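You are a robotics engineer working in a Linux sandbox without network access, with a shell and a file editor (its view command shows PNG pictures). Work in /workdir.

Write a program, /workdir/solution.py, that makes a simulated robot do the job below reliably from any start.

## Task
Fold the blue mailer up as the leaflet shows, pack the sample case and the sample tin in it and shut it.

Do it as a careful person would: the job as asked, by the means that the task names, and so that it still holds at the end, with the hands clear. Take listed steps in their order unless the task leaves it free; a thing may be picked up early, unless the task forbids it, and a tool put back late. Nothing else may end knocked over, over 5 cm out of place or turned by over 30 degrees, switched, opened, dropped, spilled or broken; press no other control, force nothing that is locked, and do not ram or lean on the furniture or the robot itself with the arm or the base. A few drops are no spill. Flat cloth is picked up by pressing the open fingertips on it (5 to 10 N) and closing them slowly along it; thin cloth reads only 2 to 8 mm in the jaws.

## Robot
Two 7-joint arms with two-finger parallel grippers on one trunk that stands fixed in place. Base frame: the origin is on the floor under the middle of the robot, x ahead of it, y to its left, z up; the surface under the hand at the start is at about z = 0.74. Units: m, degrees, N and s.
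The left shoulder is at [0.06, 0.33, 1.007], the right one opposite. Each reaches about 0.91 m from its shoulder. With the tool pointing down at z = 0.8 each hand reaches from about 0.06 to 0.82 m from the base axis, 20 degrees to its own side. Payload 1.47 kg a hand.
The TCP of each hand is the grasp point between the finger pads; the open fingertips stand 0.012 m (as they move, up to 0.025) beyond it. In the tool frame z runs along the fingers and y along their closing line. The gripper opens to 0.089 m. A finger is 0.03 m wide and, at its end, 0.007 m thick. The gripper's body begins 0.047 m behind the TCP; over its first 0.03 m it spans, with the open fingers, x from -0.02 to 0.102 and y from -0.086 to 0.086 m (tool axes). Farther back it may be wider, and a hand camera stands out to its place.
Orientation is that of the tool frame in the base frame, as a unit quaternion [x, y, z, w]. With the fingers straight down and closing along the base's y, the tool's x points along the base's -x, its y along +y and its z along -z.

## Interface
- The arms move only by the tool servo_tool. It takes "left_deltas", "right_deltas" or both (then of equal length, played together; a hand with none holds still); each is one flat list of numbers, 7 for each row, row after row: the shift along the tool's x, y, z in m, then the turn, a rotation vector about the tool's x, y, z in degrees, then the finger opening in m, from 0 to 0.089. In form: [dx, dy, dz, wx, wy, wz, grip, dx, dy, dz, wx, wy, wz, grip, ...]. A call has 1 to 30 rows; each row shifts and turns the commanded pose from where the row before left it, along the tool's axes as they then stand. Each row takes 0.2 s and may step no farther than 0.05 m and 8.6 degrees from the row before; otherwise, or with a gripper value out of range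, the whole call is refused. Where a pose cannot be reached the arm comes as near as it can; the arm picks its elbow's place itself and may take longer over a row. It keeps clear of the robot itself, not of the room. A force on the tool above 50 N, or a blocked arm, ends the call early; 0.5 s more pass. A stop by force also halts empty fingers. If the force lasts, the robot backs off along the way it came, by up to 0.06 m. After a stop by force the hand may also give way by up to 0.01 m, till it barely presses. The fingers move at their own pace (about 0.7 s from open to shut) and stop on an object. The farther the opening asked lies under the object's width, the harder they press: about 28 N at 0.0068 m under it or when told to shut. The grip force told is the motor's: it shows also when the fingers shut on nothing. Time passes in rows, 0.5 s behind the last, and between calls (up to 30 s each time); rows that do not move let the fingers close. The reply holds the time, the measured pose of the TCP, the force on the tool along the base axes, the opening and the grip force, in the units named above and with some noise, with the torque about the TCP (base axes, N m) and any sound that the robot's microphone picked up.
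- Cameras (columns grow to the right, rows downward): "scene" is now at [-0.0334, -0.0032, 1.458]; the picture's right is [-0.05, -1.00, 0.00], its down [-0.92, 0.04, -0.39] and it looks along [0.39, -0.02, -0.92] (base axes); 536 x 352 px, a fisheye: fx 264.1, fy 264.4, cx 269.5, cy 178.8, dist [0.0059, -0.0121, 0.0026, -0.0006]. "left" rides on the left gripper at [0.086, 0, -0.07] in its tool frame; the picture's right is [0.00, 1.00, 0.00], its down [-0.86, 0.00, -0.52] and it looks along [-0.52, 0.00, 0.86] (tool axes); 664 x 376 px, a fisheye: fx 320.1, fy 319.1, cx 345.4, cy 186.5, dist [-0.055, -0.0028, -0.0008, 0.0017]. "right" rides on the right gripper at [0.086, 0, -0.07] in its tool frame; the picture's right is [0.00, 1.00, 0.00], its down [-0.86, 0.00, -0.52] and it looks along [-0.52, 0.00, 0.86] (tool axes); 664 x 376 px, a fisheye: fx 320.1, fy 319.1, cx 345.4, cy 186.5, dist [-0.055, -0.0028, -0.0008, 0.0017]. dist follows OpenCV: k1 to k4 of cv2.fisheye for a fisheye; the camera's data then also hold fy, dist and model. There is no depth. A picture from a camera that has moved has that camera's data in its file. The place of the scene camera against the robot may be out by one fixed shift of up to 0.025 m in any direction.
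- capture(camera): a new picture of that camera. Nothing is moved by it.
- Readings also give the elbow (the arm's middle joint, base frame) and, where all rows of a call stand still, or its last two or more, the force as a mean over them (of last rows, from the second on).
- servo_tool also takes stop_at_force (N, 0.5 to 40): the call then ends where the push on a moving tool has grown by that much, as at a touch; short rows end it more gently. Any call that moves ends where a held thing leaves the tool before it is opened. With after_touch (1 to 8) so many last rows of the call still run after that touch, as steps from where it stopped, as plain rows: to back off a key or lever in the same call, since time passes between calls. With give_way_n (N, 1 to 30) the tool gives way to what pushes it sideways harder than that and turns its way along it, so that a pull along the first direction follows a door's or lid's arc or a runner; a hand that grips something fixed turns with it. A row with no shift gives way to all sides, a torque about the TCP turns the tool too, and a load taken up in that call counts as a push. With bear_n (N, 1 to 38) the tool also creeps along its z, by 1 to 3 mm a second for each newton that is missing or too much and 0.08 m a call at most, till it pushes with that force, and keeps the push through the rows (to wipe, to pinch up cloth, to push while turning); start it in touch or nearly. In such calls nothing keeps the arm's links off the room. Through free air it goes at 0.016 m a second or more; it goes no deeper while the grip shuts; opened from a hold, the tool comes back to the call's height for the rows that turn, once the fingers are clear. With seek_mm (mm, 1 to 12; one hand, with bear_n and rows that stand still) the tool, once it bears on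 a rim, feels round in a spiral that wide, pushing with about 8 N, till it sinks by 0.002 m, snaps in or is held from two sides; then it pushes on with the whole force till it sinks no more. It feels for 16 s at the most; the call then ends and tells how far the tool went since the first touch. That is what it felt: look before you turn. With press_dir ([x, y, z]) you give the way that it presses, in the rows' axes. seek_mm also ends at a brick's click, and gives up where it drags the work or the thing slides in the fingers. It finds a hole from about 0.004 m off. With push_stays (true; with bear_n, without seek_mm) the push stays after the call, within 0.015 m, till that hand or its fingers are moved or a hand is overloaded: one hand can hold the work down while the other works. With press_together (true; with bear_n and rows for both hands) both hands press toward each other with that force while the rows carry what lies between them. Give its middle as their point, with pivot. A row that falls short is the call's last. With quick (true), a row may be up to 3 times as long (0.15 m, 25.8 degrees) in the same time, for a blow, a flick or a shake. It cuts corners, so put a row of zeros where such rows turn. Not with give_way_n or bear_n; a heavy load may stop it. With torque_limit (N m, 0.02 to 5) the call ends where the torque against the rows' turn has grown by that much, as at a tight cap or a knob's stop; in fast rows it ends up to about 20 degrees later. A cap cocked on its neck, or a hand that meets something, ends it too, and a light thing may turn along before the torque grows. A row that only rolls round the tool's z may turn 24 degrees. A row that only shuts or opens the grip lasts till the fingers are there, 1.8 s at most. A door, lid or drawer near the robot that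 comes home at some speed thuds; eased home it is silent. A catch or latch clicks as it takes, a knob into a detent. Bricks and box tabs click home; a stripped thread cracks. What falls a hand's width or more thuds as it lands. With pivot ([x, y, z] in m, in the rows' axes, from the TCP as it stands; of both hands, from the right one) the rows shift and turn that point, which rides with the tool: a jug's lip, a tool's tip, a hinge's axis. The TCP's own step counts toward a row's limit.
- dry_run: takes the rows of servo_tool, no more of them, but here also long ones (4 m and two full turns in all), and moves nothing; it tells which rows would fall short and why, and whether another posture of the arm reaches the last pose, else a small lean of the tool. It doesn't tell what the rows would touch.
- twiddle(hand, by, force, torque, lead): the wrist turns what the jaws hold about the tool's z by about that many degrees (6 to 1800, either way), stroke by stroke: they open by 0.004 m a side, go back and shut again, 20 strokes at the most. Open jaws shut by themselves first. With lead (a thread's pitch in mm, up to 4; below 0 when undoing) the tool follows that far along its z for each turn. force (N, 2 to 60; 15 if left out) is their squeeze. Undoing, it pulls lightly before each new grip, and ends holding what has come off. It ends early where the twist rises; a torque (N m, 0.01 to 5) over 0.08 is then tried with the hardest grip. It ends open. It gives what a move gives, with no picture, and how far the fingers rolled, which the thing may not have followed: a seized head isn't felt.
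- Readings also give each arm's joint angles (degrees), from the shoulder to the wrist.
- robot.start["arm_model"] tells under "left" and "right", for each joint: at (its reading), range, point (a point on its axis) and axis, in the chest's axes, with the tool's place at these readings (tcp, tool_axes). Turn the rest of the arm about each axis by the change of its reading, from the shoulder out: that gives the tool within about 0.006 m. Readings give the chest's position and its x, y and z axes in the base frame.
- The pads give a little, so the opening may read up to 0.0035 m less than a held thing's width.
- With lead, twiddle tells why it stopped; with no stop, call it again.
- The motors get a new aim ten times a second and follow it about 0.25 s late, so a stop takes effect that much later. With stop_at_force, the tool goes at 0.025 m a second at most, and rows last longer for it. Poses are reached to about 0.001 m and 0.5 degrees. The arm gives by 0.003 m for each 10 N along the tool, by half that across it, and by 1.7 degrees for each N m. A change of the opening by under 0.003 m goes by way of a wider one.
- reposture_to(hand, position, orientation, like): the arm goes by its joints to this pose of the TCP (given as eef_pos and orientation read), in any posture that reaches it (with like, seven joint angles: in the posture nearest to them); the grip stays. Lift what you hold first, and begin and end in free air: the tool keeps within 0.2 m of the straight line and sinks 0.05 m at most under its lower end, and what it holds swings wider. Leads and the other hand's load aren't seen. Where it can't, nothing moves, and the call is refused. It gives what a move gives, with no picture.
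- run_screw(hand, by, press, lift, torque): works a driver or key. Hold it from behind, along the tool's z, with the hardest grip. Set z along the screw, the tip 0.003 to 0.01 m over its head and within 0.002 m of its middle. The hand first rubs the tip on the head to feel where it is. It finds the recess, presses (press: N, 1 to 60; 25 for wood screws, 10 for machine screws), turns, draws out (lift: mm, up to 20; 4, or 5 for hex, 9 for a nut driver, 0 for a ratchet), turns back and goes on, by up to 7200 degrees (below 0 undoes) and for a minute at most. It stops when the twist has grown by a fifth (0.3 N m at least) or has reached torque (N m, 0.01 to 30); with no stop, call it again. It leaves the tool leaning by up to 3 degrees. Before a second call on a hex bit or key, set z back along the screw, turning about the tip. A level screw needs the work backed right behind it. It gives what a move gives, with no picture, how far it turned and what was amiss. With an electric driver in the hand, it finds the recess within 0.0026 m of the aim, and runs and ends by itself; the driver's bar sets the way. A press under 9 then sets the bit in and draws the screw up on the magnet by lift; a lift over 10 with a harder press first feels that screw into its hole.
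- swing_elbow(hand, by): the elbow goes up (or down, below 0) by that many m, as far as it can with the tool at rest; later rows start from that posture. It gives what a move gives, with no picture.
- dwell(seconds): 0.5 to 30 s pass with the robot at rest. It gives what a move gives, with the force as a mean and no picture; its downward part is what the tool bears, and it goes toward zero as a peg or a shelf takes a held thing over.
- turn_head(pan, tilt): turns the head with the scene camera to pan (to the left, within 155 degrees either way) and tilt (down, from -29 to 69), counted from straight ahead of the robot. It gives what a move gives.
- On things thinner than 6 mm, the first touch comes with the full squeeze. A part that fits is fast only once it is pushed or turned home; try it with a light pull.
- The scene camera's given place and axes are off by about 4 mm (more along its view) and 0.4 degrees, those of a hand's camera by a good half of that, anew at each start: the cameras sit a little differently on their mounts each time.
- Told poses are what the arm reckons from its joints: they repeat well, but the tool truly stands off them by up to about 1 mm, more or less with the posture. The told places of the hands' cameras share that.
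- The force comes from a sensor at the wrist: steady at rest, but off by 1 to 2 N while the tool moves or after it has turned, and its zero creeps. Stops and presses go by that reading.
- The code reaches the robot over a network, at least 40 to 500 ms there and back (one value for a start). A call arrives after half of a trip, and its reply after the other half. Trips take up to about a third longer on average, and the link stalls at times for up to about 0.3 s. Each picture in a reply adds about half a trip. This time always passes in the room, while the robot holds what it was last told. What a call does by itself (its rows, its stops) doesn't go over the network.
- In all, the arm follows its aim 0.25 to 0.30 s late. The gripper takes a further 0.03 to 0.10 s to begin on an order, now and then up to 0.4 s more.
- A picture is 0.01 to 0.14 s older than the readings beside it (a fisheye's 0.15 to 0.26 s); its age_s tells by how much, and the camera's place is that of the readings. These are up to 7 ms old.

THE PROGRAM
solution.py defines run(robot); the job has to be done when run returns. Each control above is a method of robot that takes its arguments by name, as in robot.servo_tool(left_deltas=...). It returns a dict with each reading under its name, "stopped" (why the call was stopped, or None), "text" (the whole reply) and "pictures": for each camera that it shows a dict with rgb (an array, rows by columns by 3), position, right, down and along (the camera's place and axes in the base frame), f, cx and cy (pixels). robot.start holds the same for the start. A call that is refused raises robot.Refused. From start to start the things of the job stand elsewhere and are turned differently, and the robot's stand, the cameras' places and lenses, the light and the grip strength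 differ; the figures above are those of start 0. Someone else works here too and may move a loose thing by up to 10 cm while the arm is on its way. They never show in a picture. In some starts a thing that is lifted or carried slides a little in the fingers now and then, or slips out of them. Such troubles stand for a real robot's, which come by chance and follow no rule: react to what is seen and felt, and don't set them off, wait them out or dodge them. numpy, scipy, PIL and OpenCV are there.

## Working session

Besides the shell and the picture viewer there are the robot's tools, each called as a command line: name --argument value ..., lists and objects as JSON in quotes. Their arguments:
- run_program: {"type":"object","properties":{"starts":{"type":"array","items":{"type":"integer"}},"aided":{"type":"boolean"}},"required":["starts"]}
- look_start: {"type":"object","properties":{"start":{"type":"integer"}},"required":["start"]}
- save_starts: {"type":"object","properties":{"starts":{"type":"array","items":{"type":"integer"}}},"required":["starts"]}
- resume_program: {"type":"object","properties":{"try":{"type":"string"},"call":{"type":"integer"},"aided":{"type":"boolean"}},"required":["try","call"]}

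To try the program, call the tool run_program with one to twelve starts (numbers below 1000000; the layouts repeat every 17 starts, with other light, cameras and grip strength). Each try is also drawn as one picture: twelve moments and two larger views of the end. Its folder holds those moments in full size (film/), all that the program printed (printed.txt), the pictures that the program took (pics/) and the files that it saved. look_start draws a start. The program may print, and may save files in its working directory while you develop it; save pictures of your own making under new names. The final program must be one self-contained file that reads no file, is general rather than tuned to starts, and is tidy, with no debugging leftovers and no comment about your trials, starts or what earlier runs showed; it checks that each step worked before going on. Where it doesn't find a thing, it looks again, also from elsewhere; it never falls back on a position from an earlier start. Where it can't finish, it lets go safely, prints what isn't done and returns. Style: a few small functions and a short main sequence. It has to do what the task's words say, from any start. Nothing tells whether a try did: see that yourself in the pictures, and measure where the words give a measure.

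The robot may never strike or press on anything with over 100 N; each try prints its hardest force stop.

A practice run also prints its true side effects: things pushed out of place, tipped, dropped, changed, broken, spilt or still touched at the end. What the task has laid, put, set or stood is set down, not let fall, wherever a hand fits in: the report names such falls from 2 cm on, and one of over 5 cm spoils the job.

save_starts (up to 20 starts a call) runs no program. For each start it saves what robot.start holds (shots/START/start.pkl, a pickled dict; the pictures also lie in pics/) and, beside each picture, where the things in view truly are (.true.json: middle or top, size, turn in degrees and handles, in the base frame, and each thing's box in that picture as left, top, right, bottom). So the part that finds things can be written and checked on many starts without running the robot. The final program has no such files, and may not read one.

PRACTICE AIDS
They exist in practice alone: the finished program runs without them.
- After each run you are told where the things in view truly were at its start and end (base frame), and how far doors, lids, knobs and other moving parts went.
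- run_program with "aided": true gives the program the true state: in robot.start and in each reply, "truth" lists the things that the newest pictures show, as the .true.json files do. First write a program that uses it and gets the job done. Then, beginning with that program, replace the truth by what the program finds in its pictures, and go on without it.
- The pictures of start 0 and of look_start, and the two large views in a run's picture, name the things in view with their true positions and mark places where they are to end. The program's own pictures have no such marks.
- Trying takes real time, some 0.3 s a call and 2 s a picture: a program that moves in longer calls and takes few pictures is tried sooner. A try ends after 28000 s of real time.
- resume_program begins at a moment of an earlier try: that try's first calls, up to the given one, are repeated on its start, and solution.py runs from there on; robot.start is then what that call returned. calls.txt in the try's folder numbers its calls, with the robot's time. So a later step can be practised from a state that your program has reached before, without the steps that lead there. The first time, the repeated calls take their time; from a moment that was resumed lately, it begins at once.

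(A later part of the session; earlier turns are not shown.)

```bash
cd /workdir; md5sum solution.py final_066.py; ls runs | tail -30; ls runs/066_start1012* | head; ls runs/066_start1012*/pics | tail -20; wc solution.py
```

```text
b2943235eb2a310e69d07680e64f3892  solution.py
b2943235eb2a310e69d07680e64f3892  final_066.py
060_start39
061_start39
062_start1000
062_start1001
062_start1002
062_start1003
062_start1004
062_start1005
062_start1006
062_start1007
062_start1008
062_start1009
062_start1010
062_start1011
063_start1000
063_start1003
064_start1000
065_start1000
066_start1012
066_start1013
066_start1014
066_start1015
066_start1016
066_start1017
066_start1020
066_start1023
066_start1024
066_start1025
066_start1027
066_start1028
calls.txt
film
film.png
pics
printed.txt
solution.py
576_left.json
576_left.png
577_right.json
577_right.png
578_scene.json
578_scene.png
588_scene.json
588_scene.png
596_left.json
596_left.png
597_right.json
597_right.png
598_scene.json
598_scene.png
610_left.json
610_left.png
611_right.json
611_right.png
612_scene.json
612_scene.png
 1199  6940 53597 solution.py
```

```bash
cd /workdir; for d in runs/066_*; do echo "== $d"; cat $d/printed.txt | tail -8; done
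```

```text
== runs/066_start1012
The mailer is folded, packed and shut.
== runs/066_start1013
The mailer is folded, packed and shut.
== runs/066_start1014
The mailer is folded, packed and shut.
== runs/066_start1015
The mailer is folded, packed and shut.
== runs/066_start1016
The mailer is folded, packed and shut.
== runs/066_start1017
The mailer is folded, packed and shut.
== runs/066_start1020
The mailer is folded, packed and shut.
== runs/066_start1023
The mailer is folded, packed and shut.
== runs/066_start1024
The mailer is folded, packed and shut.
== runs/066_start1025
The mailer is folded, packed and shut.
== runs/066_start1027
The mailer is folded, packed and shut.
== runs/066_start1028
The mailer is folded, packed and shut.
```

```bash
cd /workdir; cat solution.py | sed -n 1,420p
```

```text
"""Fold the blue mailer, pack the sample case and the sample tin in it and shut it.

Lengths are in mm and angles in degrees. In the room's frame u points to the robot's right, v ahead and z up from
the table. The mailer's frame lies in the middle of its base, with v toward the lid.
"""
import re
from contextlib import contextmanager, suppress
from functools import partial

import cv2
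import numpy as np
from scipy.optimize import least_squares
from scipy.spatial.transform import Rotation as Rot

HANDS = ("left", "right")
OTHER = {"left": "right", "right": "left"}
SIGN = {"left": -1, "right": 1}
U, V, UP = np.eye(3)
ROOM_AXES = np.array([[0.0, 1, 0], [-1, 0, 0], [0, 0, 1]])
ROOM_ORIGIN = np.array([0, 0, 0.74])
SHOULDER = np.array([330.0, 60, 267])
WIDE = 89


class Failed(Exception):
    """A step could not be finished."""


class Blocked(Failed):
    """A hand did not meet what it was meant to meet."""


class OutOfReach(Blocked):
    """An arm could not follow."""


# ---------------------------------------------------------------- geometry

def sind(a):
    return np.sin(np.radians(a))


def cosd(a):
    return np.cos(np.radians(a))


def wrap(a, period=360):
    return (a + period / 2) % period - period / 2


def heading(v):
    return np.degrees(np.arctan2(v[1], v[0]))


def toward(a):
    return np.array([cosd(a), sind(a), 0])


def unit(v):
    return np.asarray(v, float) / np.linalg.norm(v)


def turn(axis, angle):
    return cv2.Rodrigues(unit(axis) * np.radians(angle))[0]


def lean(side, angle, camera):
    """Tool axes of a hand that leans toward `side` by `angle`, its camera toward `camera`."""
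    z = -unit(side) * sind(angle) - UP * cosd(angle)
    x = unit(camera - (camera @ z) * z)
    return np.column_stack([x, np.cross(z, x), z])


def upright(camera):
    return lean(U, 0, camera)


def tip_length(opening):
    """How far the fingertips stand beyond the TCP."""
    return np.sqrt(55 ** 2 - (opening / 2 - 9) ** 2) - 30


def own(hand, tip, axes, opening):
    """Mirror a pose for the left hand: in a hand's own terms +u is always its own side."""
    flip = np.diag([SIGN[hand], 1, 1])
    return flip @ tip, flip @ axes @ np.diag([1, SIGN[hand], 1]), opening


def pad_at(point, axes, opening):
    """Pose with the tip of the lower finger's pad at `point`."""
    return point + axes[:, 1] * np.sign(axes[2, 1]) * opening / 2, axes, opening


def touch(point, normal, axes):
    """Pose in which the shut fingers just touch a surface at `point`."""
    x, y, z = normal @ axes
    return point + normal * (15 * abs(x) + max(6.5 * abs(y), 13 * abs(y) + 10 * z)), axes, 0


def on_flap(hinge, flat, folded, radius, angle, axes, gap=0):
    """Pose with the shut fingers on the outside of a flap that has turned from `flat` toward `folded`."""
    normal = flat * sind(angle) - folded * cosd(angle)
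    return touch(hinge + radius * (flat * cosd(angle) + folded * sind(angle)) + (1.5 + gap) * normal, normal, axes)


# ---------------------------------------------------------------- moving the hands

class Arms:
    """Moves the hands through poses (fingertip, tool axes, opening), given in their own terms in the work frame."""

    def __init__(self, robot):
        self.robot = robot
        self.read = dict(robot.start)
        self.clicks = 0
        self.no_load = dict.fromkeys(HANDS, np.zeros(3))
        self.aim = {h: (*self.measured(h), min(WIDE, max(0, self.opening(h)))) for h in HANDS}
        self.work_at((0, 0, 0))

    def work_at(self, place):
        """Put the work frame at a place (u, v, turn) in the room."""
        self.place = np.array(place, float)
        self.origin = ROOM_ORIGIN + ROOM_AXES[:, :2] @ self.place[:2] / 1000
        self.axes = ROOM_AXES @ turn(UP, place[2])

    @contextmanager
    def frame(self, place):
        """Work in another frame for a while."""
        before = self.place
        self.work_at(place)
        try:
            yield
        finally:
            self.work_at(before)

    def call(self, name, **arguments):
        reply = getattr(self.robot, name)(**arguments)
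        self.clicks += str(reply.get("heard")).count("click")
        self.read.update(reply)
        return reply

    def measured(self, hand):
        return np.array(self.read[hand + "_eef_pos"]), Rot.from_quat(self.read[hand + "_orientation"]).as_matrix()

    def opening(self, hand):
        return self.read[hand + "_opening"] * 1000

    def holds_item(self, hand):
        return self.opening(hand) > max(40, self.aim[hand][2] + 5)

    def force(self, hand):
        return self.axes.T @ (self.read[hand + "_force"] - self.no_load[hand]) * [SIGN[hand], 1, 1]

    def to_base(self, hand, pose):
        tip, axes, opening = own(hand, *pose)
        return self.origin + self.axes @ (tip - axes[:, 2] * tip_length(opening)) / 1000, self.axes @ axes, opening

    def from_base(self, hand, tcp, axes, opening):
        tip = (tcp - self.origin) * 1000 + axes[:, 2] * tip_length(opening)
        return own(hand, self.axes.T @ tip, self.axes.T @ axes, opening)

    def pose(self, hand):
        """The commanded pose."""
        return self.from_base(hand, *self.aim[hand])

    def tip(self, hand):
        """The measured fingertip."""
        return self.from_base(hand, *self.measured(hand), self.opening(hand))[0]

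    def attitude(self, hand, tip, axes):
        """Lean (two numbers) and roll of the tool, the roll unwrapped round the middle of the wrist's range."""
        across = np.cross(-UP, axes[:, 2]) + 1e-12
        angle = np.degrees(np.arctan2(np.linalg.norm(across), -axes[2, 2]))
        u, v, yaw = self.place * [SIGN[hand], 1, SIGN[hand]]
        away = heading(turn(UP, yaw) @ tip + [u, v, 0] - SHOULDER) - yaw
        return np.array([*unit(across)[:2] * angle, away + wrap(heading(turn(across, -angle) @ axes[:, 0]) - away)])

    def plan(self, hand, way, step):
        """Cut a way into rows. A waypoint is a whole pose (a tuple) or only a new fingertip."""
        last, rows = self.pose(hand), []
        for point in way:
            pose = point if isinstance(point, tuple) else (point, *last[1:])
            a, b = (np.r_[p[0], self.attitude(hand, *p[:2]), p[2]] for p in (last, pose))
            need = np.linalg.norm((b - a)[:3]) / step, np.linalg.norm((b - a)[3:6]) / 6.8, abs(b - a)[6] / 23, 1
            for c in np.linspace(a, b, int(np.ceil(max(need))) + 1)[1:]:
                axes = Rot.from_rotvec([c[3], c[4], 0], degrees=True).as_matrix() @ upright(toward(c[5]))
                rows.append(self.to_base(hand, (c[:3], axes, c[6])))
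            last = pose
        return rows

    def deltas(self, hand, rows):
        out = []
        for (p, r, _), (q, s, opening) in zip([self.aim[hand]] + rows, rows):
            out += [*r.T @ (q - p), *Rot.from_matrix(r.T @ s).as_rotvec(degrees=True), np.clip(opening, 0, WIDE) / 1000]
        return [float(x) for x in out]

    def play(self, plans, carrying=False, **options):
        """Send the rows. Returns whether they ended at a touch that was asked for.

        A call also ends when card springs off a finger or jolts the hand at rest. Unless a hand is carrying
        something, the rows then go on.
        """
        while any(plans.values()):
            count = max(map(len, plans.values()))
            plans = {h: rows + rows[-1:] * (count - len(rows)) for h, rows in plans.items()}
            rows = {h + "_deltas": self.deltas(h, rows[:30]) for h, rows in plans.items()}
            stopped = self.call("servo_tool", **rows, **options)["stopped"]
            self.aim.update({h: rows[:30][-1] for h, rows in plans.items()})
            if not stopped and "out of reach" in self.read["text"]:
                self.take_stock(plans)
                raise OutOfReach("a pose is out of reach")
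            if not stopped:
                plans = {h: rows[30:] for h, rows in plans.items()}
                continue
            meant = dict(self.aim)
            self.take_stock(HANDS)
            if "as was asked" in stopped:
                return True
            jolted = any(f"({h} hand)" in stopped for h in HANDS if h not in plans)
            if carrying or not (jolted or "held thing" in stopped):
                raise Blocked(stopped)
            for h in HANDS:
                rest = plans[h][int(re.search(r"row (\d+)", stopped)[1]) - 1:] if h in plans else [meant[h]]
                plans[h] = self.plan(h, [self.from_base(h, *rest[0])], 3) + rest[1:]
        return False

    def take_stock(self, hands):
        """After a call has ended early, the rows go on from where the hands have come to rest."""
        self.wait(0.5)
        self.aim.update({h: (*self.measured(h), self.aim[h][2]) for h in hands})

    def go(self, hand, *way, step=40, **options):
        return self.play({hand: self.plan(hand, way, step)}, **options)

    def hover(self, hand, *way, step=30):
        """Go to a pose in free air and zero the hand's force there, since its offset depends on the posture."""
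        self.go(hand, *way, step=step)
        self.no_load[hand] = np.array(self.read[hand + "_force"])

    def go_each(self, ways, step=40, **options):
        return self.play({h: self.plan(h, way, step) for h, way in ways.items()}, **options)

    def go_both(self, *way, step=40, **options):
        return self.go_each({h: way for h in HANDS}, step, **options)

    def wait(self, seconds):
        self.call("dwell", seconds=seconds)

    def insist(self, hand, limit=26):
        """Make up for the arm's give, so that a loaded fingertip gets as low as it was sent."""
        goal = self.pose(hand)[0][2]
        for _ in range(4):
            lag = self.tip(hand)[2] - goal
            if lag < 1 or np.linalg.norm(self.force(hand)) > limit:
                break
            self.go(hand, self.pose(hand)[0] - lag * UP, step=4)

    def press(self, hand, newtons=24, slant=0, depth=22):
        """Lower the hand till it presses down with about this force, slanting inward by `slant`."""
        floor = self.pose(hand)[0][2] - depth
        for _ in range(12):
            excess = self.force(hand) - newtons * (UP * cosd(slant) + U * sind(slant))
            if abs(excess[2]) < 2.5 and np.linalg.norm(excess) < 5 or self.pose(hand)[0][2] < floor:
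                break
            self.go(hand, self.pose(hand)[0] + np.clip(excess / [2.5, 2.5, 3.5], -5, 5), step=2.5)
        if self.force(hand)[2] < newtons / 2:
            raise Blocked("the hand found nothing to press on")

    def forward(self, hand, joints):
        model = self.read["arm_model"][hand]
        axes, origin = np.eye(3), np.array(self.read["chest position"])
        for point, axis, angle in zip(np.array(model["point"]), model["axis"], joints - model["at"]):
            joint = turn(axis, angle)
            origin, axes = origin + axes @ (point - joint @ point), axes @ joint
        return axes @ model["tcp"] + origin, axes @ np.transpose(model["tool_axes"])

    def elbow_up(self, hand, tip, axes):
        """Go to a pose in the posture with the elbow up and the joints near the middle of their ranges."""
        tcp, axes, opening = self.to_base(hand, (tip, axes, self.aim[hand][2]))
        neutral = np.array([30.0, 20, 0, 100, 0, 50, 0])

        def miss(joints):
            p, r = self.forward(hand, joints)
            return np.r_[p - tcp, 0.3 * Rot.from_matrix(axes.T @ r).as_rotvec(),
                         1e-4 * np.radians(joints - neutral) * [3, 3, 20, 3, 10, 3, 1]]

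        posture = least_squares(miss, neutral, max_nfev=40).x
        if abs(posture - self.read[hand + "_joint angles"]).max() > 10:
            self.call("reposture_to", hand=hand, position=tcp.tolist(), like=posture.tolist(),
                      orientation=Rot.from_matrix(axes).as_quat().tolist())
            self.aim[hand] = (*self.measured(hand), opening)


# ---------------------------------------------------------------- the mailer's shape

def mirrored(half):
    return half + [(-u, v) for u, v in half[::-1]]


def panel_tree():
    """Each panel's parent, its hinge (way out and distance from the middle) and its outline in the flat blank."""
    tree = {"back": ("base", V, 54, mirrored([(90, 54), (90, 117.1)])),
            "front": ("base", -V, 54, mirrored([(90, -54), (90, -117), (11, -117), (5, -107)])),
            "lid": ("back", V, 117.1, mirrored([(82.2, 117.1), (82.2, 221.7)])),
            "tuck": ("lid", V, 221.7, mirrored([(77.6, 221.7), (77.6, 259), (71, 272), (58, 278)]))}
    ear = [(90, 56.5), (139.5, 56.5), (139.5, 99), (115, 113), (90, 115)]
    wing = [(82.2, 118), (100, 123), (119, 139), (135.6, 162), (135.6, 195.5), (82.2, 214)]
    for side, sign in SIGN.items():
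        for name, parent, distance, outline in (
                ("back ear", "back", 90, ear),
                ("front ear", "front", 90, [(u, -v) for u, v in ear]),
                ("wing", "lid", 82.2, wing),
                ("outer", "base", 93.2, [(93.2, -55.5), (156.3, -55.5), (156.3, 55.5), (93.2, 55.5)]),
                ("top", side + " outer", 156.3, [(156.3, -51), (163.2, -51), (163.2, 51), (156.3, 51)]),
                ("inner", side + " top", 163.2, [(163.2, -51), (224.3, -48.3), (224.3, 48.3), (163.2, 51)])):
            tree[side + " " + name] = (parent, sign * U, distance, [(sign * u, v) for u, v in outline])
    return tree


PANELS = panel_tree()
LOCKED = {name: 90 for name in PANELS if not name.endswith(("lid", "tuck", "wing"))}
BASE = mirrored([(93.2, -54), (93.2, 54)])


def card_faces(place, angles):
    """The corners (in the room) and the normal of each panel, with the hinges at these angles."""
    frames = {"base": (turn(UP, place[2]), np.array([*place[:2], 1.5]), BASE)}
    for (name, (parent, out, distance, outline)), angle in zip(PANELS.items(), angles):
        axes, origin, _ = frames[parent]
        folded = axes @ turn([out[1], -out[0], 0], angle)
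        frames[name] = (folded, origin + (axes - folded) @ out * distance, outline)
    return [(origin + outline @ axes.T[:2], axes[:, 2]) for axes, origin, outline in frames.values()]


def card_points(place, angles):
    """Points along all the panels' edges."""
    return np.vstack([np.linspace(corners, np.roll(corners, 1, axis=0), 12).reshape(-1, 3)
                      for corners, _ in card_faces(place, angles)])


# ---------------------------------------------------------------- pictures

WOOD = np.array([170, 130, 80])
CAMERAS = (*HANDS, "scene")


class View:
    """A picture, and its camera's place in the room as corrected by `mount` (a shift and a turn)."""

    def __init__(self, camera, picture, mount):
        self.camera, self.picture = camera, picture
        told = ROOM_AXES.T @ np.column_stack([picture[key] for key in ("right", "down", "along")])
        self.position = ROOM_AXES.T @ (picture["position"] - ROOM_ORIGIN) * 1000 + told @ mount[:3]
        self.axes = told @ mount_turn(mount)

    def flatten(self, middle, z, pixel=1.25, size=512):
        """Resample the picture onto a level square and sort its colours."""
        self.z, self.pixel, self.corner = z, pixel, np.array(middle[:2]) - pixel * (size - 1) / 2
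        u, v = np.meshgrid(*(self.corner[:, None] + pixel * np.arange(size)))
        rays = (np.dstack([u, v, np.full_like(u, z)]) - self.position) @ self.axes
        radius = np.hypot(rays[..., 0], rays[..., 1]) + 1e-9
        angle = np.arctan2(radius, rays[..., 2])
        lens = self.picture
        scale = angle * np.polyval([*lens["dist"][::-1], 1], angle ** 2) / radius
        pixels = rays[..., :2] * scale[..., None] * [lens["f"], lens["fy"]] + [lens["cx"], lens["cy"]]
        self.sort_colours(cv2.remap(np.float32(lens["rgb"]), np.float32(pixels), None, cv2.INTER_LINEAR))
        return self

    def sort_colours(self, rgb):
        self.rgb = balanced(rgb)
        red, green, blue = cv2.split(self.rgb)
        tint = (blue - red) / (blue + red + 12)
        self.green = green - np.maximum(red, blue) > 0.1 * green + 2
        self.blue = np.clip(0.55 + tint / 0.35, 0, 1) * ~self.green
        self.wood = (tint < -0.2) & (red > 40) & ~self.green
        self.pale = ((tint < 0.07) & ~self.green) * np.clip(3.5 + tint / 0.07, 0, 1) * np.clip(red / 52, 0, 1)
        self.floor = (tint < -0.07) & (42 < red) & (red < 130)
        self.known = closed(self.wood | (self.blue == 1))

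    def keep_between(self, near, far):
        """Trust only what is seen against this stretch of the table, or against the floor just in front of it."""
        v = self.corner[1] + self.pixel * np.arange(len(self.known))
        on_table = v + (v - self.position[1]) * self.z / (self.position[2] - self.z)
        self.known[on_table < near] = closed(self.floor | self.wood | (self.blue == 1))[on_table < near]
        self.known[(on_table < near - 100) | (on_table > far)] = 0

    def outline(self, faces, mount):
        """The card as it would show in the square, if the camera were off by a further `mount`."""
        image = np.zeros(self.blue.shape, np.float32)
        position, back = self.position + self.axes @ mount[:3], self.axes @ mount_turn(mount) @ self.axes.T
        for corners, normal in faces:
            rays = (corners - position + normal * np.copysign(1.5, normal @ (position - corners[0]))) @ back
            points = self.position[:2] + rays[:, :2] * (self.z - self.position[2]) / np.minimum(rays[:, 2:], -10)
            cv2.fillPoly(image, [np.int32((points - self.corner) / self.pixel * 16)], 1, shift=4)
        return (image + cv2.erode(image, cv2.getStructuringElement(cv2.MORPH_CROSS, (3, 3)))) / 2

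    def misfit(self, faces, mount, cells):
        """Where the card should show and doesn't, or the reverse, summed up in cells. The robot counts for neither."""
        difference = (self.outline(faces, mount) - self.blue) * self.known
        weight = len(difference) / cells * (0.4 if self.camera == "scene" else 1)
        return weight * cv2.resize(difference, (cells, cells), interpolation=cv2.INTER_AREA).ravel()

    def unexplained(self, faces):
        """The share of the card's area in which whole patches of the picture disagree with it."""
        card = self.outline(faces, np.zeros(6))
        wrong = np.uint8(abs(card - self.blue) * self.known > 0.7)
        return cv2.morphologyEx(wrong, cv2.MORPH_OPEN, np.ones((8, 8))).sum() / (card.sum() + 1)


def balanced(rgb):
    """Even out a camera's exposure and cast by the table's colour. A washed-out picture gets its contrast back."""
    margin = len(rgb) // 4
    low, _, high = np.percentile(np.sort(rgb[margin:-margin:3, margin:-margin:3]), 60, axis=(0, 1))
    if low > 135 and high > 248:
        return 200 * (rgb / 255) ** np.float32(min(8, 0.9 / np.log(256 / low)))
    warm = (rgb[..., 0] > 1.4 * rgb[..., 2]) & (rgb[..., 0] > max(high / 3, 15))
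    return rgb * np.float32(WOOD / np.median(rgb[warm], axis=0)) if warm.mean() > 0.03 else rgb


def closed(mask):
    return np.float32(cv2.morphologyEx(np.uint8(mask), cv2.MORPH_CLOSE, np.ones((7, 7))))
```

```bash
cd /workdir; cat solution.py | sed -n 420,820p
```

```text
    return np.float32(cv2.morphologyEx(np.uint8(mask), cv2.MORPH_CLOSE, np.ones((7, 7))))


def mount_turn(mount):
    """The turn of a camera on its mount, given in tenths of a degree."""
    return cv2.Rodrigues(np.radians(mount[3:] / 10))[0]


def settle(misfit, guess, doubt):
    """Gauss-Newton from coarse to fine. `doubt` tells how far each number may be from its guess."""
    free, x = np.flatnonzero(doubt), np.array(guess, float)
    for cells, step in ((16, 5), (32, 2.5), (64, 1.5)):
        for _ in range(6):
            probes = np.eye(len(x))[free] * step
            slopes = np.array([misfit(x + d, cells) - misfit(x - d, cells) for d in probes]) / 2 / step
            prior = (step / doubt[free]) ** 2
            gradient = slopes @ misfit(x, cells) + prior * (x - guess)[free]
            change = np.linalg.solve(slopes @ slopes.T + np.diag(prior), gradient)
            x[free] -= np.clip(change, -3 * step, 3 * step)
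            if abs(change).max() < step / 8:
                break
    return x


def best_match(scores):
    """Of score maps by angle, the highest score with its pixel and angle."""
    return max((cv2.minMaxLoc(score)[1::2] + (angle,) for angle, score in scores.items()))


def match_item(view, name):
    """Score, place and turn of the best match for an item's top: a pale label in a green rim, or a pale disc."""
    across, along = np.mgrid[-46:46.1:view.pixel, -46:46.1:view.pixel]

    def share(colour, part):
        return cv2.filter2D(np.float32(colour), -1, np.float32(part / part.sum()))

    if name == "tin":
        radius = np.hypot(across, along)
        scores = {0: share(view.pale, radius < 26) * share(view.wood | (view.blue > 0.75), abs(radius - 30) < 4)}
    else:
        scores = {}
        for angle in range(0, 180, 3):
            x, y = along * cosd(angle) + across * sind(angle), across * cosd(angle) - along * sind(angle)
            out = np.maximum(abs(x) - 28.5, abs(y) - 16)
            scores[angle] = share(view.pale + 0.7 * view.green, out < 0) * share(view.green, abs(out - 3) < 3)
    score, pixel, angle = best_match(scores)
    return score, *(view.corner + np.array(pixel) * view.pixel), angle


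def free_table(scene):
    """Where the table begins, how far ahead it is free (up to the leaflet), and its left and right ends."""
    view = scene.flatten((0, 650), 0, 2, 600)
    middle = slice(160, 440)
    lit = view.wood & (view.rgb[..., 0] > 100) | (view.blue == 1)
    first = 75 + np.argmax(lit[75:, middle].mean(axis=1) > 0.7)
    ends = np.flatnonzero(lit[first + 5:first + 40].mean(axis=0) > 0.5)[[0, -1]]
    pale = cv2.morphologyEx(np.uint8(view.pale[first + 195:, middle]), cv2.MORPH_OPEN, np.ones((5, 5)))
    patches = cv2.connectedComponentsWithStats(pale)[2][1:]
    last = first + 195 + min(patches[patches[:, cv2.CC_STAT_AREA] > 2500, cv2.CC_STAT_TOP], default=55)
    return *view.corner[1] + view.pixel * np.array([first, last]), view.corner[0] + view.pixel * ends


def search_card(scene, angles, turns):
    """Rough place of the mailer, wherever it lies."""
    view = scene.flatten((0, 560), 3, 4, 255)
    evidence = np.float32(view.blue == 1) - view.wood
    scores = {a: cv2.filter2D(evidence, -1, view.outline(card_faces((0, 560, a), angles), np.zeros(6)),
                              borderType=cv2.BORDER_CONSTANT) for a in turns}
    _, pixel, angle = best_match(scores)
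    return np.array([*view.corner + np.array(pixel) * view.pixel, angle])


class Eyes:
    """Finds the things. Keeps the mailer's hinge angles, and keeps the arms' work frame on the mailer."""

    def __init__(self, arms):
        self.arms = arms
        self.mounts = dict.fromkeys(CAMERAS, np.zeros(6))
        self.angles = dict.fromkeys(PANELS, 0.0)
        self.table_edge = self.leaflet = self.far_side = None

    def capture(self, *cameras):
        self.arms.wait(0.5)
        return [View(c, self.arms.call("capture", camera=c)["pictures"][c], self.mounts[c]) for c in cameras]

    def survey(self):
        """Find the table and the flat blank. The blank's known outline also shows how the cameras sit."""
        arms = self.arms
        arms.call("turn_head", pan=0, tilt=52)
        views = self.capture("scene")
        arms.work_at(search_card(views[0], self.angles.values(), range(-180, 180, 5)))
        for pose in (SECOND_LOOK, LOOK):
            stand_back(arms, pose)
            views += self.capture(*HANDS)
        for view in views:
            view.flatten(middle_of(arms.place), 3)

        def misfit(x, cells):
            faces, mounts = card_faces(x[:3], self.angles.values()), dict(zip(CAMERAS, x[3:].reshape(3, 6)))
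            return np.concatenate([view.misfit(faces, mounts[view.camera], cells) for view in views])

        doubt = np.r_[30, 30, 5, [2, 2, 3, 3, 3, 3] * 2, 15, 15, 15, 4, 4, 4]
        x = settle(misfit, np.r_[arms.place, np.zeros(18)], doubt)
        arms.work_at(x[:3])
        self.mounts = {c: self.mounts[c] + change for c, change in zip(CAMERAS, x[3:].reshape(3, 6))}
        self.table_edge, self.leaflet, ends = free_table(View("scene", views[0].picture, self.mounts["scene"]))
        self.far_side = dict(zip(HANDS, np.clip(abs(ends) - 70, 400, 480)))

    def fit(self, views, place, expected):
        """The place and angles that fit the views best, and the share of the card that they leave unexplained."""
        for view in views:
            view.flatten(middle_of(place), 30).keep_between(self.table_edge, self.leaflet)

        def misfit(x, cells):
            faces = card_faces(x[:3], x[3:])
            return np.concatenate([view.misfit(faces, np.zeros(6), cells) for view in views])

        def cost(x):
            return np.sum(misfit(x, 32) ** 2)

        fixed = LOCKED if all(self.angles[hand + " inner"] > 80 for hand in HANDS) else {}
        loose = (*expected, "lid")
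        doubt = np.array([10, 10, 5] + [20 if name in loose else 3 * (name not in fixed) for name in PANELS])
        guess = np.r_[place, list({**self.angles, **fixed, **expected}.values())]
        x = settle(misfit, guess, doubt)
        for i in np.flatnonzero(doubt == 20):
            other = min((np.r_[x[:i], a, x[i + 1:]] for a in range(-45, 121, 15)), key=cost)
            if abs(other[i] - x[i]) > 15 and cost(other) < cost(x) - 50:
                x = settle(misfit, other, doubt)
        return np.mean([view.unexplained(card_faces(x[:3], x[3:])) for view in views]), x

    def look(self, expected=()):
        """Take the hands clear and measure the mailer. `expected` holds the angles that should have changed."""
        arms, expected = self.arms, dict(expected)
        for pose, limit in ((LOOK, 0.045), (SECOND_LOOK, 0.06), (LOOK, 0.08)):
            stand_back(arms, pose)
            views = self.capture(*CAMERAS)
            unexplained, x = self.fit(views, arms.place, expected)
            if unexplained < limit:
                arms.work_at(x[:3])
                self.angles = dict(zip(PANELS, x[3:]))
                return
            turns = arms.place[2] + np.arange(-60, 61, 5)
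            arms.work_at(search_card(views[-1], {**self.angles, **expected}.values(), turns))
        raise Failed("the mailer can't be made out")

    def confirm(self):
        """Make sure that nobody has moved the mailer since the last look."""
        view = self.capture("scene")[0].flatten(middle_of(self.arms.place), 30)
        view.keep_between(self.table_edge, self.leaflet)
        if view.unexplained(card_faces(self.arms.place, self.angles.values())) > 0.1:
            raise Blocked("the mailer has moved")

    def spot(self, name, views, middle=(0, 600), pixel=2, size=600):
        """An item's place and turn in the room, or None if the views don't show it."""
        score, *place = max(match_item(view.flatten(middle, 18, pixel, size), name) for view in views)
        return np.array(place) if score > (0.3 if name == "case" else 0.6) else None

    def find(self, name):
        """An item's place and turn in the room, looked for from several places."""
        for shift in ((0, 0, 0), (120, 150, 0), (120, -150, 0), (-130, 0, 20)):
            stand_back(self.arms, (LOOK[0] + shift, *LOOK[1:]))
            place = self.spot(name, self.capture(*HANDS))
            if place is not None:
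                return place
        raise Failed(f"the sample {name} can't be found")


# ---------------------------------------------------------------- standing back and holding

ROOM = (0, 0, 0)
LOOK = (np.array([260.0, -20, 220]), turn(V, 10) @ lean(-V, 28, V), 0)
SECOND_LOOK = (np.array([140.0, -40, 250]), lean(-V, 10, U), 0)


def middle_of(place):
    return place[:2] + 40 * toward(place[2] + 90)[:2]


def stand_back(arms, pose=LOOK):
    """Take both hands up and out to where they see the mailer, with the arms in an easy posture."""
    tip, axes, opening = pose
    u, v = middle_of(arms.place)
    tip = np.array([tip[0], np.clip(v + tip[1], 420, 700), tip[2]])
    with arms.frame((np.clip(u, -60, 60), 0, 0)):
        with suppress(OutOfReach):
            arms.go_each({h: [np.maximum(arms.pose(h)[0], [-np.inf, 0, 180]), (tip, axes, opening)] for h in HANDS})
        for hand in HANDS:
            arms.elbow_up(hand, tip, axes)


def pin_base(arms, hand, u, v=0, tilt=0, opening=0):
    """Hold the mailer down on the table by its base."""
    z = 6 + 15 * sind(tilt)
    arms.hover(hand, ([u, v, 180], lean(-V, tilt, -V), opening), [u, v, z + 15])
    arms.go(hand, [u, v, z], step=8)
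    arms.press(hand)


def pin_side(arms, hand, u, v, tilt):
    """Hold the mailer down by the top of a finished side wall."""
    arms.hover(hand, ([u + 30, v, 130], lean(U, tilt, U), 0), [u, v, 78])
    arms.go(hand, [u, v, 67], step=5)
    arms.press(hand, 20, tilt / 2)


# ---------------------------------------------------------------- folding

def lift_wings(arms):
    """Lift the lid's wings off the table by their edges, so that a finger fits under them."""
    def edge(r, z):
        return pad_at([82.2 + r, 180, z], lean(U, 5, V), 60)
    arms.go_both(edge(60, 60), edge(60, 8))
    arms.go_both(edge(60, -2), edge(48, -2), step=3)
    arms.go_both(*[edge(53 * cosd(a) - 5, 53 * sind(a) - 1) for a in range(3, 43, 3)])
    arms.go_both(edge(63, 35), edge(63, 75), step=12)


def raise_back_wall(arms):
    """Slip a finger under the right wing and swing the lid and the back wall up together."""
    def fork(a):
        axes = lean(U, 45 + a / 8, V)
        axes = turn(axes[:, 2], -0.75 * a) @ axes
        opening = WIDE - a / 4
        return [89, 54, 1.5] + turn(U, a) @ [0, 126, 3.5] - axes[:, 1] * opening / 2, axes, opening
    scoop = lean(U, 45, V)
    arms.go("right", pad_at([143, 180, 40], scoop, WIDE), pad_at([143, 180, 5], scoop, WIDE), step=20)
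    arms.go("right", fork(0), step=5)
    arms.go("right", *[fork(a) for a in range(5, 106, 5)])
    arms.wait(3)
    arms.go("right", *[fork(a) for a in range(95, 64, -10)], fork(65)[0] + [70, 0, 10])


def crease_back_wall(arms, over):
    """Press the back wall over to the angle `over`, from which it springs back upright."""
    def stick(a, gap=0):
        u, radius, side, tilt = (np.interp(a, [105, 138, 155], x)
                                 for x in ([76, 30, 30], [46, 42, 40], [25, 50, 50], [60, 32, 32]))
        return on_flap([u, 54, 1.5], V, UP, radius, a, lean(toward(side), tilt, V), gap)
    def behind(u):
        return np.array([u, 130, 33]), lean(toward(12), 60, turn(U, -30) @ V), 0
    arms.hover("right", behind(190), behind(76))
    arms.go("right", stick(80), step=10)
    arms.go("right", *[stick(a) for a in np.linspace(85, over, 16)])
    arms.insist("right")
    arms.wait(10)
    arms.go("right", *[stick(a, 3) for a in range(140, 74, -8)], behind(100), behind(190))


def crease_front_wall(arms, over):
    """Lift the front wall by its edge, which juts out over the table's, and press it over onto the base."""
    slant = np.interp(arms.place[1], [355, 420], [17, 24])
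    def leaning(tilt):
        return lean(-V, tilt, toward(20))
    def stick(a):
        return on_flap([65, -54, 1.5], -V, UP, np.interp(a, [70, 115, 155], [47, 54, 48]), a, leaning(27))
    def edge(a, gap=-4):
        offset = lean(-V, slant, U) @ [0, 16.5 + gap, 24 - a / 8]
        return [65, -54, 1.5] + 62 * (UP * sind(a) - V * cosd(a)) + offset, leaning(slant), 0
    aside = ([140, -25, 150], leaning(12), 0)
    arms.hover("right", aside, (edge(0, 12)[0] + 110 * UP, leaning(slant), 0), edge(0, 12))
    arms.go("right", *[edge(a) for a in range(0, 61, 4)], step=5)
    arms.go("right", *[stick(a) for a in np.linspace(70, over, 18)])
    arms.insist("right")
    arms.wait(8)
    arms.go("right", *[stick(a) for a in range(140, 74, -10)], [80, -90, 110], aside)


def fold_flap_in(arms, hand, hinge, radius, over, slack):
    """Fold a flap with an upright hinge inward: one finger sweeps it round while the other backs its panel.

    The backing finger passes the hinge with `slack` to spare.
    """
    inward, axes = -np.sign(hinge[1]) * V, lean(U, 68, -U)
    def clip(a, spare=0):
        opening = 3.5 + radius * sind(a) if a > 90 else np.interp(a, [0, 90], [0, 3.5 + radius])
        opening += np.interp(a, [20, 60, 115, 140], [0, spare, spare, 0])
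        out, across = radius * cosd(a) + 7 * sind(min(a, 90)), radius * sind(a) + np.interp(a, [0, 90], [-13, 2])
        return hinge + out * U + (across - opening / 2) * inward, axes, opening
    tip = hinge + 25 * U - 56 * inward
    arms.go(hand, (tip + [80, 0, 60], axes, 0), tip + 60 * U, tip)
    for part in np.split(np.linspace(-20, over, 21), 3):
        arms.go(hand, *[clip(a, slack) for a in part], step=7)
    arms.wait(5)
    squaring = 3 * inward + 10 * UP
    way_out = [(tip + squaring, axes, opening) for tip, _, opening in map(clip, range(140, 79, -10))]
    arms.go(hand, clip(150), *way_out, clip(80)[0] + [60, 0, 20], step=15)


def lift_side(arms, hand):
    """Lift a side wall's end by its edge, then get a finger under it and crease the wall at its foot."""
    def edge(u, z, tilt=4, opening=70):
        return pad_at([u, 0, z], lean(U, tilt, V), opening)
    def scoop(a):
        return edge(93.2 + 110 * cosd(a), 110 * sind(a), 45, WIDE)
    arms.go(hand, edge(250, 70), edge(236, 8))
    arms.go(hand, edge(236, -2.5), edge(217, -2.5), step=3)
    arms.go(hand, *[edge(153 + 64 * cosd(a), 64 * sind(a) - 2) for a in range(3, 55, 3)])
    arms.go(hand, edge(240, 50), edge(245, 30, 45, WIDE), edge(235, 5, 45, WIDE), step=15)
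    arms.go(hand, edge(205, 5, 45, WIDE), step=5)
    arms.go(hand, *[scoop(a) for a in range(5, 96, 5)])
    arms.wait(3)
    arms.go(hand, *[scoop(a) for a in range(85, 44, -10)], edge(230, 110, 45, WIDE))


def roll_side(arms, hand):
    """Roll a side wall over the ears and pinch it flat. Returns whether its two layers came together.

    The inner finger pushes close to the wall's top, so that both creases there bend, and with its pad, because an
    open finger curls up under a load on its end.
    """
    def outer(u, z, tilt, opening):
        axes = turn(U, 20 * (1 - tilt / 70)) @ lean(U, tilt, V)
        return np.array([u, 0, z]) - axes[:, 1] * opening / 2, axes, opening
    arms.go(hand, outer(270, 100, 50, 55), outer(265, 28, 50, 55))
    arms.go(hand, outer(190, 28, 50, 55), step=12)
    way = ((125, 40, 50, 55), (101, 55, 52, 32), (97, 33, 55, 42), (96.5, 33, 45, 35), (96.5, 39, 22, 26),
           (96, 36, 0, 26), (96, 19, 0, 26))
    arms.go(hand, *[outer(*w) for w in way], step=6)
    for middle in (91, 93, 95):
        if 12 < arms.opening(hand) < 32:
            arms.go(hand, *[outer(middle + min(5, g / 2), 22 - g / 8, 0, g) for g in (22, 22, 16, 12, 8, 4, 0)])
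            arms.wait(3)
    flat = arms.opening(hand) <= 12
    arms.go(hand, outer(108, 22, 0, 50), outer(108, 90, 0, 50), step=20)
    return flat


def seat_tabs(arms, hand, v):
    """Press on the top of a rolled wall, so that its tabs snap into the slots."""
    arms.hover(hand, ([88, v, 92], lean(-V, 20, V), 0), step=20)
    arms.go(hand, [88, v, 74], step=5)
    arms.press(hand, 28)
    arms.wait(3)
    arms.go(hand, [88, v, 100])


LID_HINGE = np.array([0, 54, 64.6])


def stand_lid_up(arms, hand, lid):
    """Push the lid upright from behind."""
    def behind(a):
        return on_flap(LID_HINGE + 62 * U, UP, -V, 108, a, lean(U, 68, -U))
    tip, axes, _ = behind(lid - 14)
    arms.go(hand, (tip + [130, 0, 50], axes, 0), tip)
    arms.go(hand, *[behind(a) for a in np.linspace(lid - 7, 3, 7)], behind(-6), [190, 110, 200])


def crease_tuck(arms, hand):
    """Hold the tuck flap loosely from above and bend it forward while the lid leans back."""
    def grip(back, ahead, opening=6, depth=5):
        axes = lean(-V, ahead, -U)
        return LID_HINGE + 104.6 * (UP * cosd(back) + V * sind(back)) - depth * axes[:, 2], axes, opening
    arms.go(hand, ([170, 60, 270], upright(-U), WIDE), grip(8, 0, WIDE, 85), grip(8, 0, WIDE))
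    arms.go(hand, grip(8, 0))
    arms.go(hand, *[grip(8 + 62 * part, 48 * part) for part in np.linspace(0, 1, 20)])
    arms.wait(3)
    arms.go(hand, *[grip(70 - 30 * part, 48 - 28 * part) for part in np.linspace(0, 1, 8)])
    arms.go(hand, grip(40, 20, 40), grip(40, 20, 40, 80))


def lower_lid(arms, hand):
    """Push the lid forward till its wings are inside and it stays half shut."""
    def behind(a, gap=0):
        return on_flap(LID_HINGE, UP, -V, 78, a, lean(U, 20, U), gap)
    arms.go(hand, ([200, 120, 230], lean(U, 20, U), 0), [170, 160, 150], [50, 160, 135])
    arms.go(hand, behind(8), *[behind(a) for a in range(12, 69, 4)], step=8)
    arms.wait(4)
    arms.go(hand, behind(50), behind(30), behind(30, 40), step=12)


def tuck_lid_in(arms, hand, lid):
    """Clasp the lid and its flap, steer the flap in behind the front wall, and push on with the rear finger."""
    def clasp(lid, tuck, down_flap, opening, gap=0):
        point = LID_HINGE + turn(U, lid) @ ([0, 0, 104.6] + turn(U, tuck) @ [0, 1.5 + gap, down_flap])
        return pad_at(point, lean(-V, 10, U), opening)
    def push(lid, tilt):
        axes = lean(V, tilt, U)
        return LID_HINGE + turn(U, lid) @ [0, 3, 48] + 40 * axes[:, 1], axes, 80
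    arms.go(hand, clasp(lid, 60, 32, 55, 60), clasp(lid, 60, 32, 55, 8), step=30)
    way = (44, 82, 32, 49), (49, 106, 32, 46), (53, 124, 32, 42), (60, 124, 30, 44), (76, 106, 16, 42)
    arms.go(hand, *[clasp(*w) for w in way], push(76, -7), push(79, 5), push(85, 12), push(95, 12), step=3)
    arms.wait(12)
    arms.go(hand, arms.pose(hand)[0] + 24 * UP, step=3)


def press_lid_home(arms, hand):
    """Returns whether the lid's front edge went down level with the walls."""
    arms.hover(hand, ([0, -35, 160], lean(U, 10, U), 0), [0, -35, 110])
    arms.go(hand, [0, -35, 67], step=4)
    arms.press(hand, 12, depth=12)
    arms.wait(10)
    level = arms.tip(hand)[2] < 68
    arms.go(hand, [0, -35, 85], step=3)
    return level


# ---------------------------------------------------------------- carrying the blank

# Pairs of places on the blank's outline for the two hands: u, v and the way out.
```

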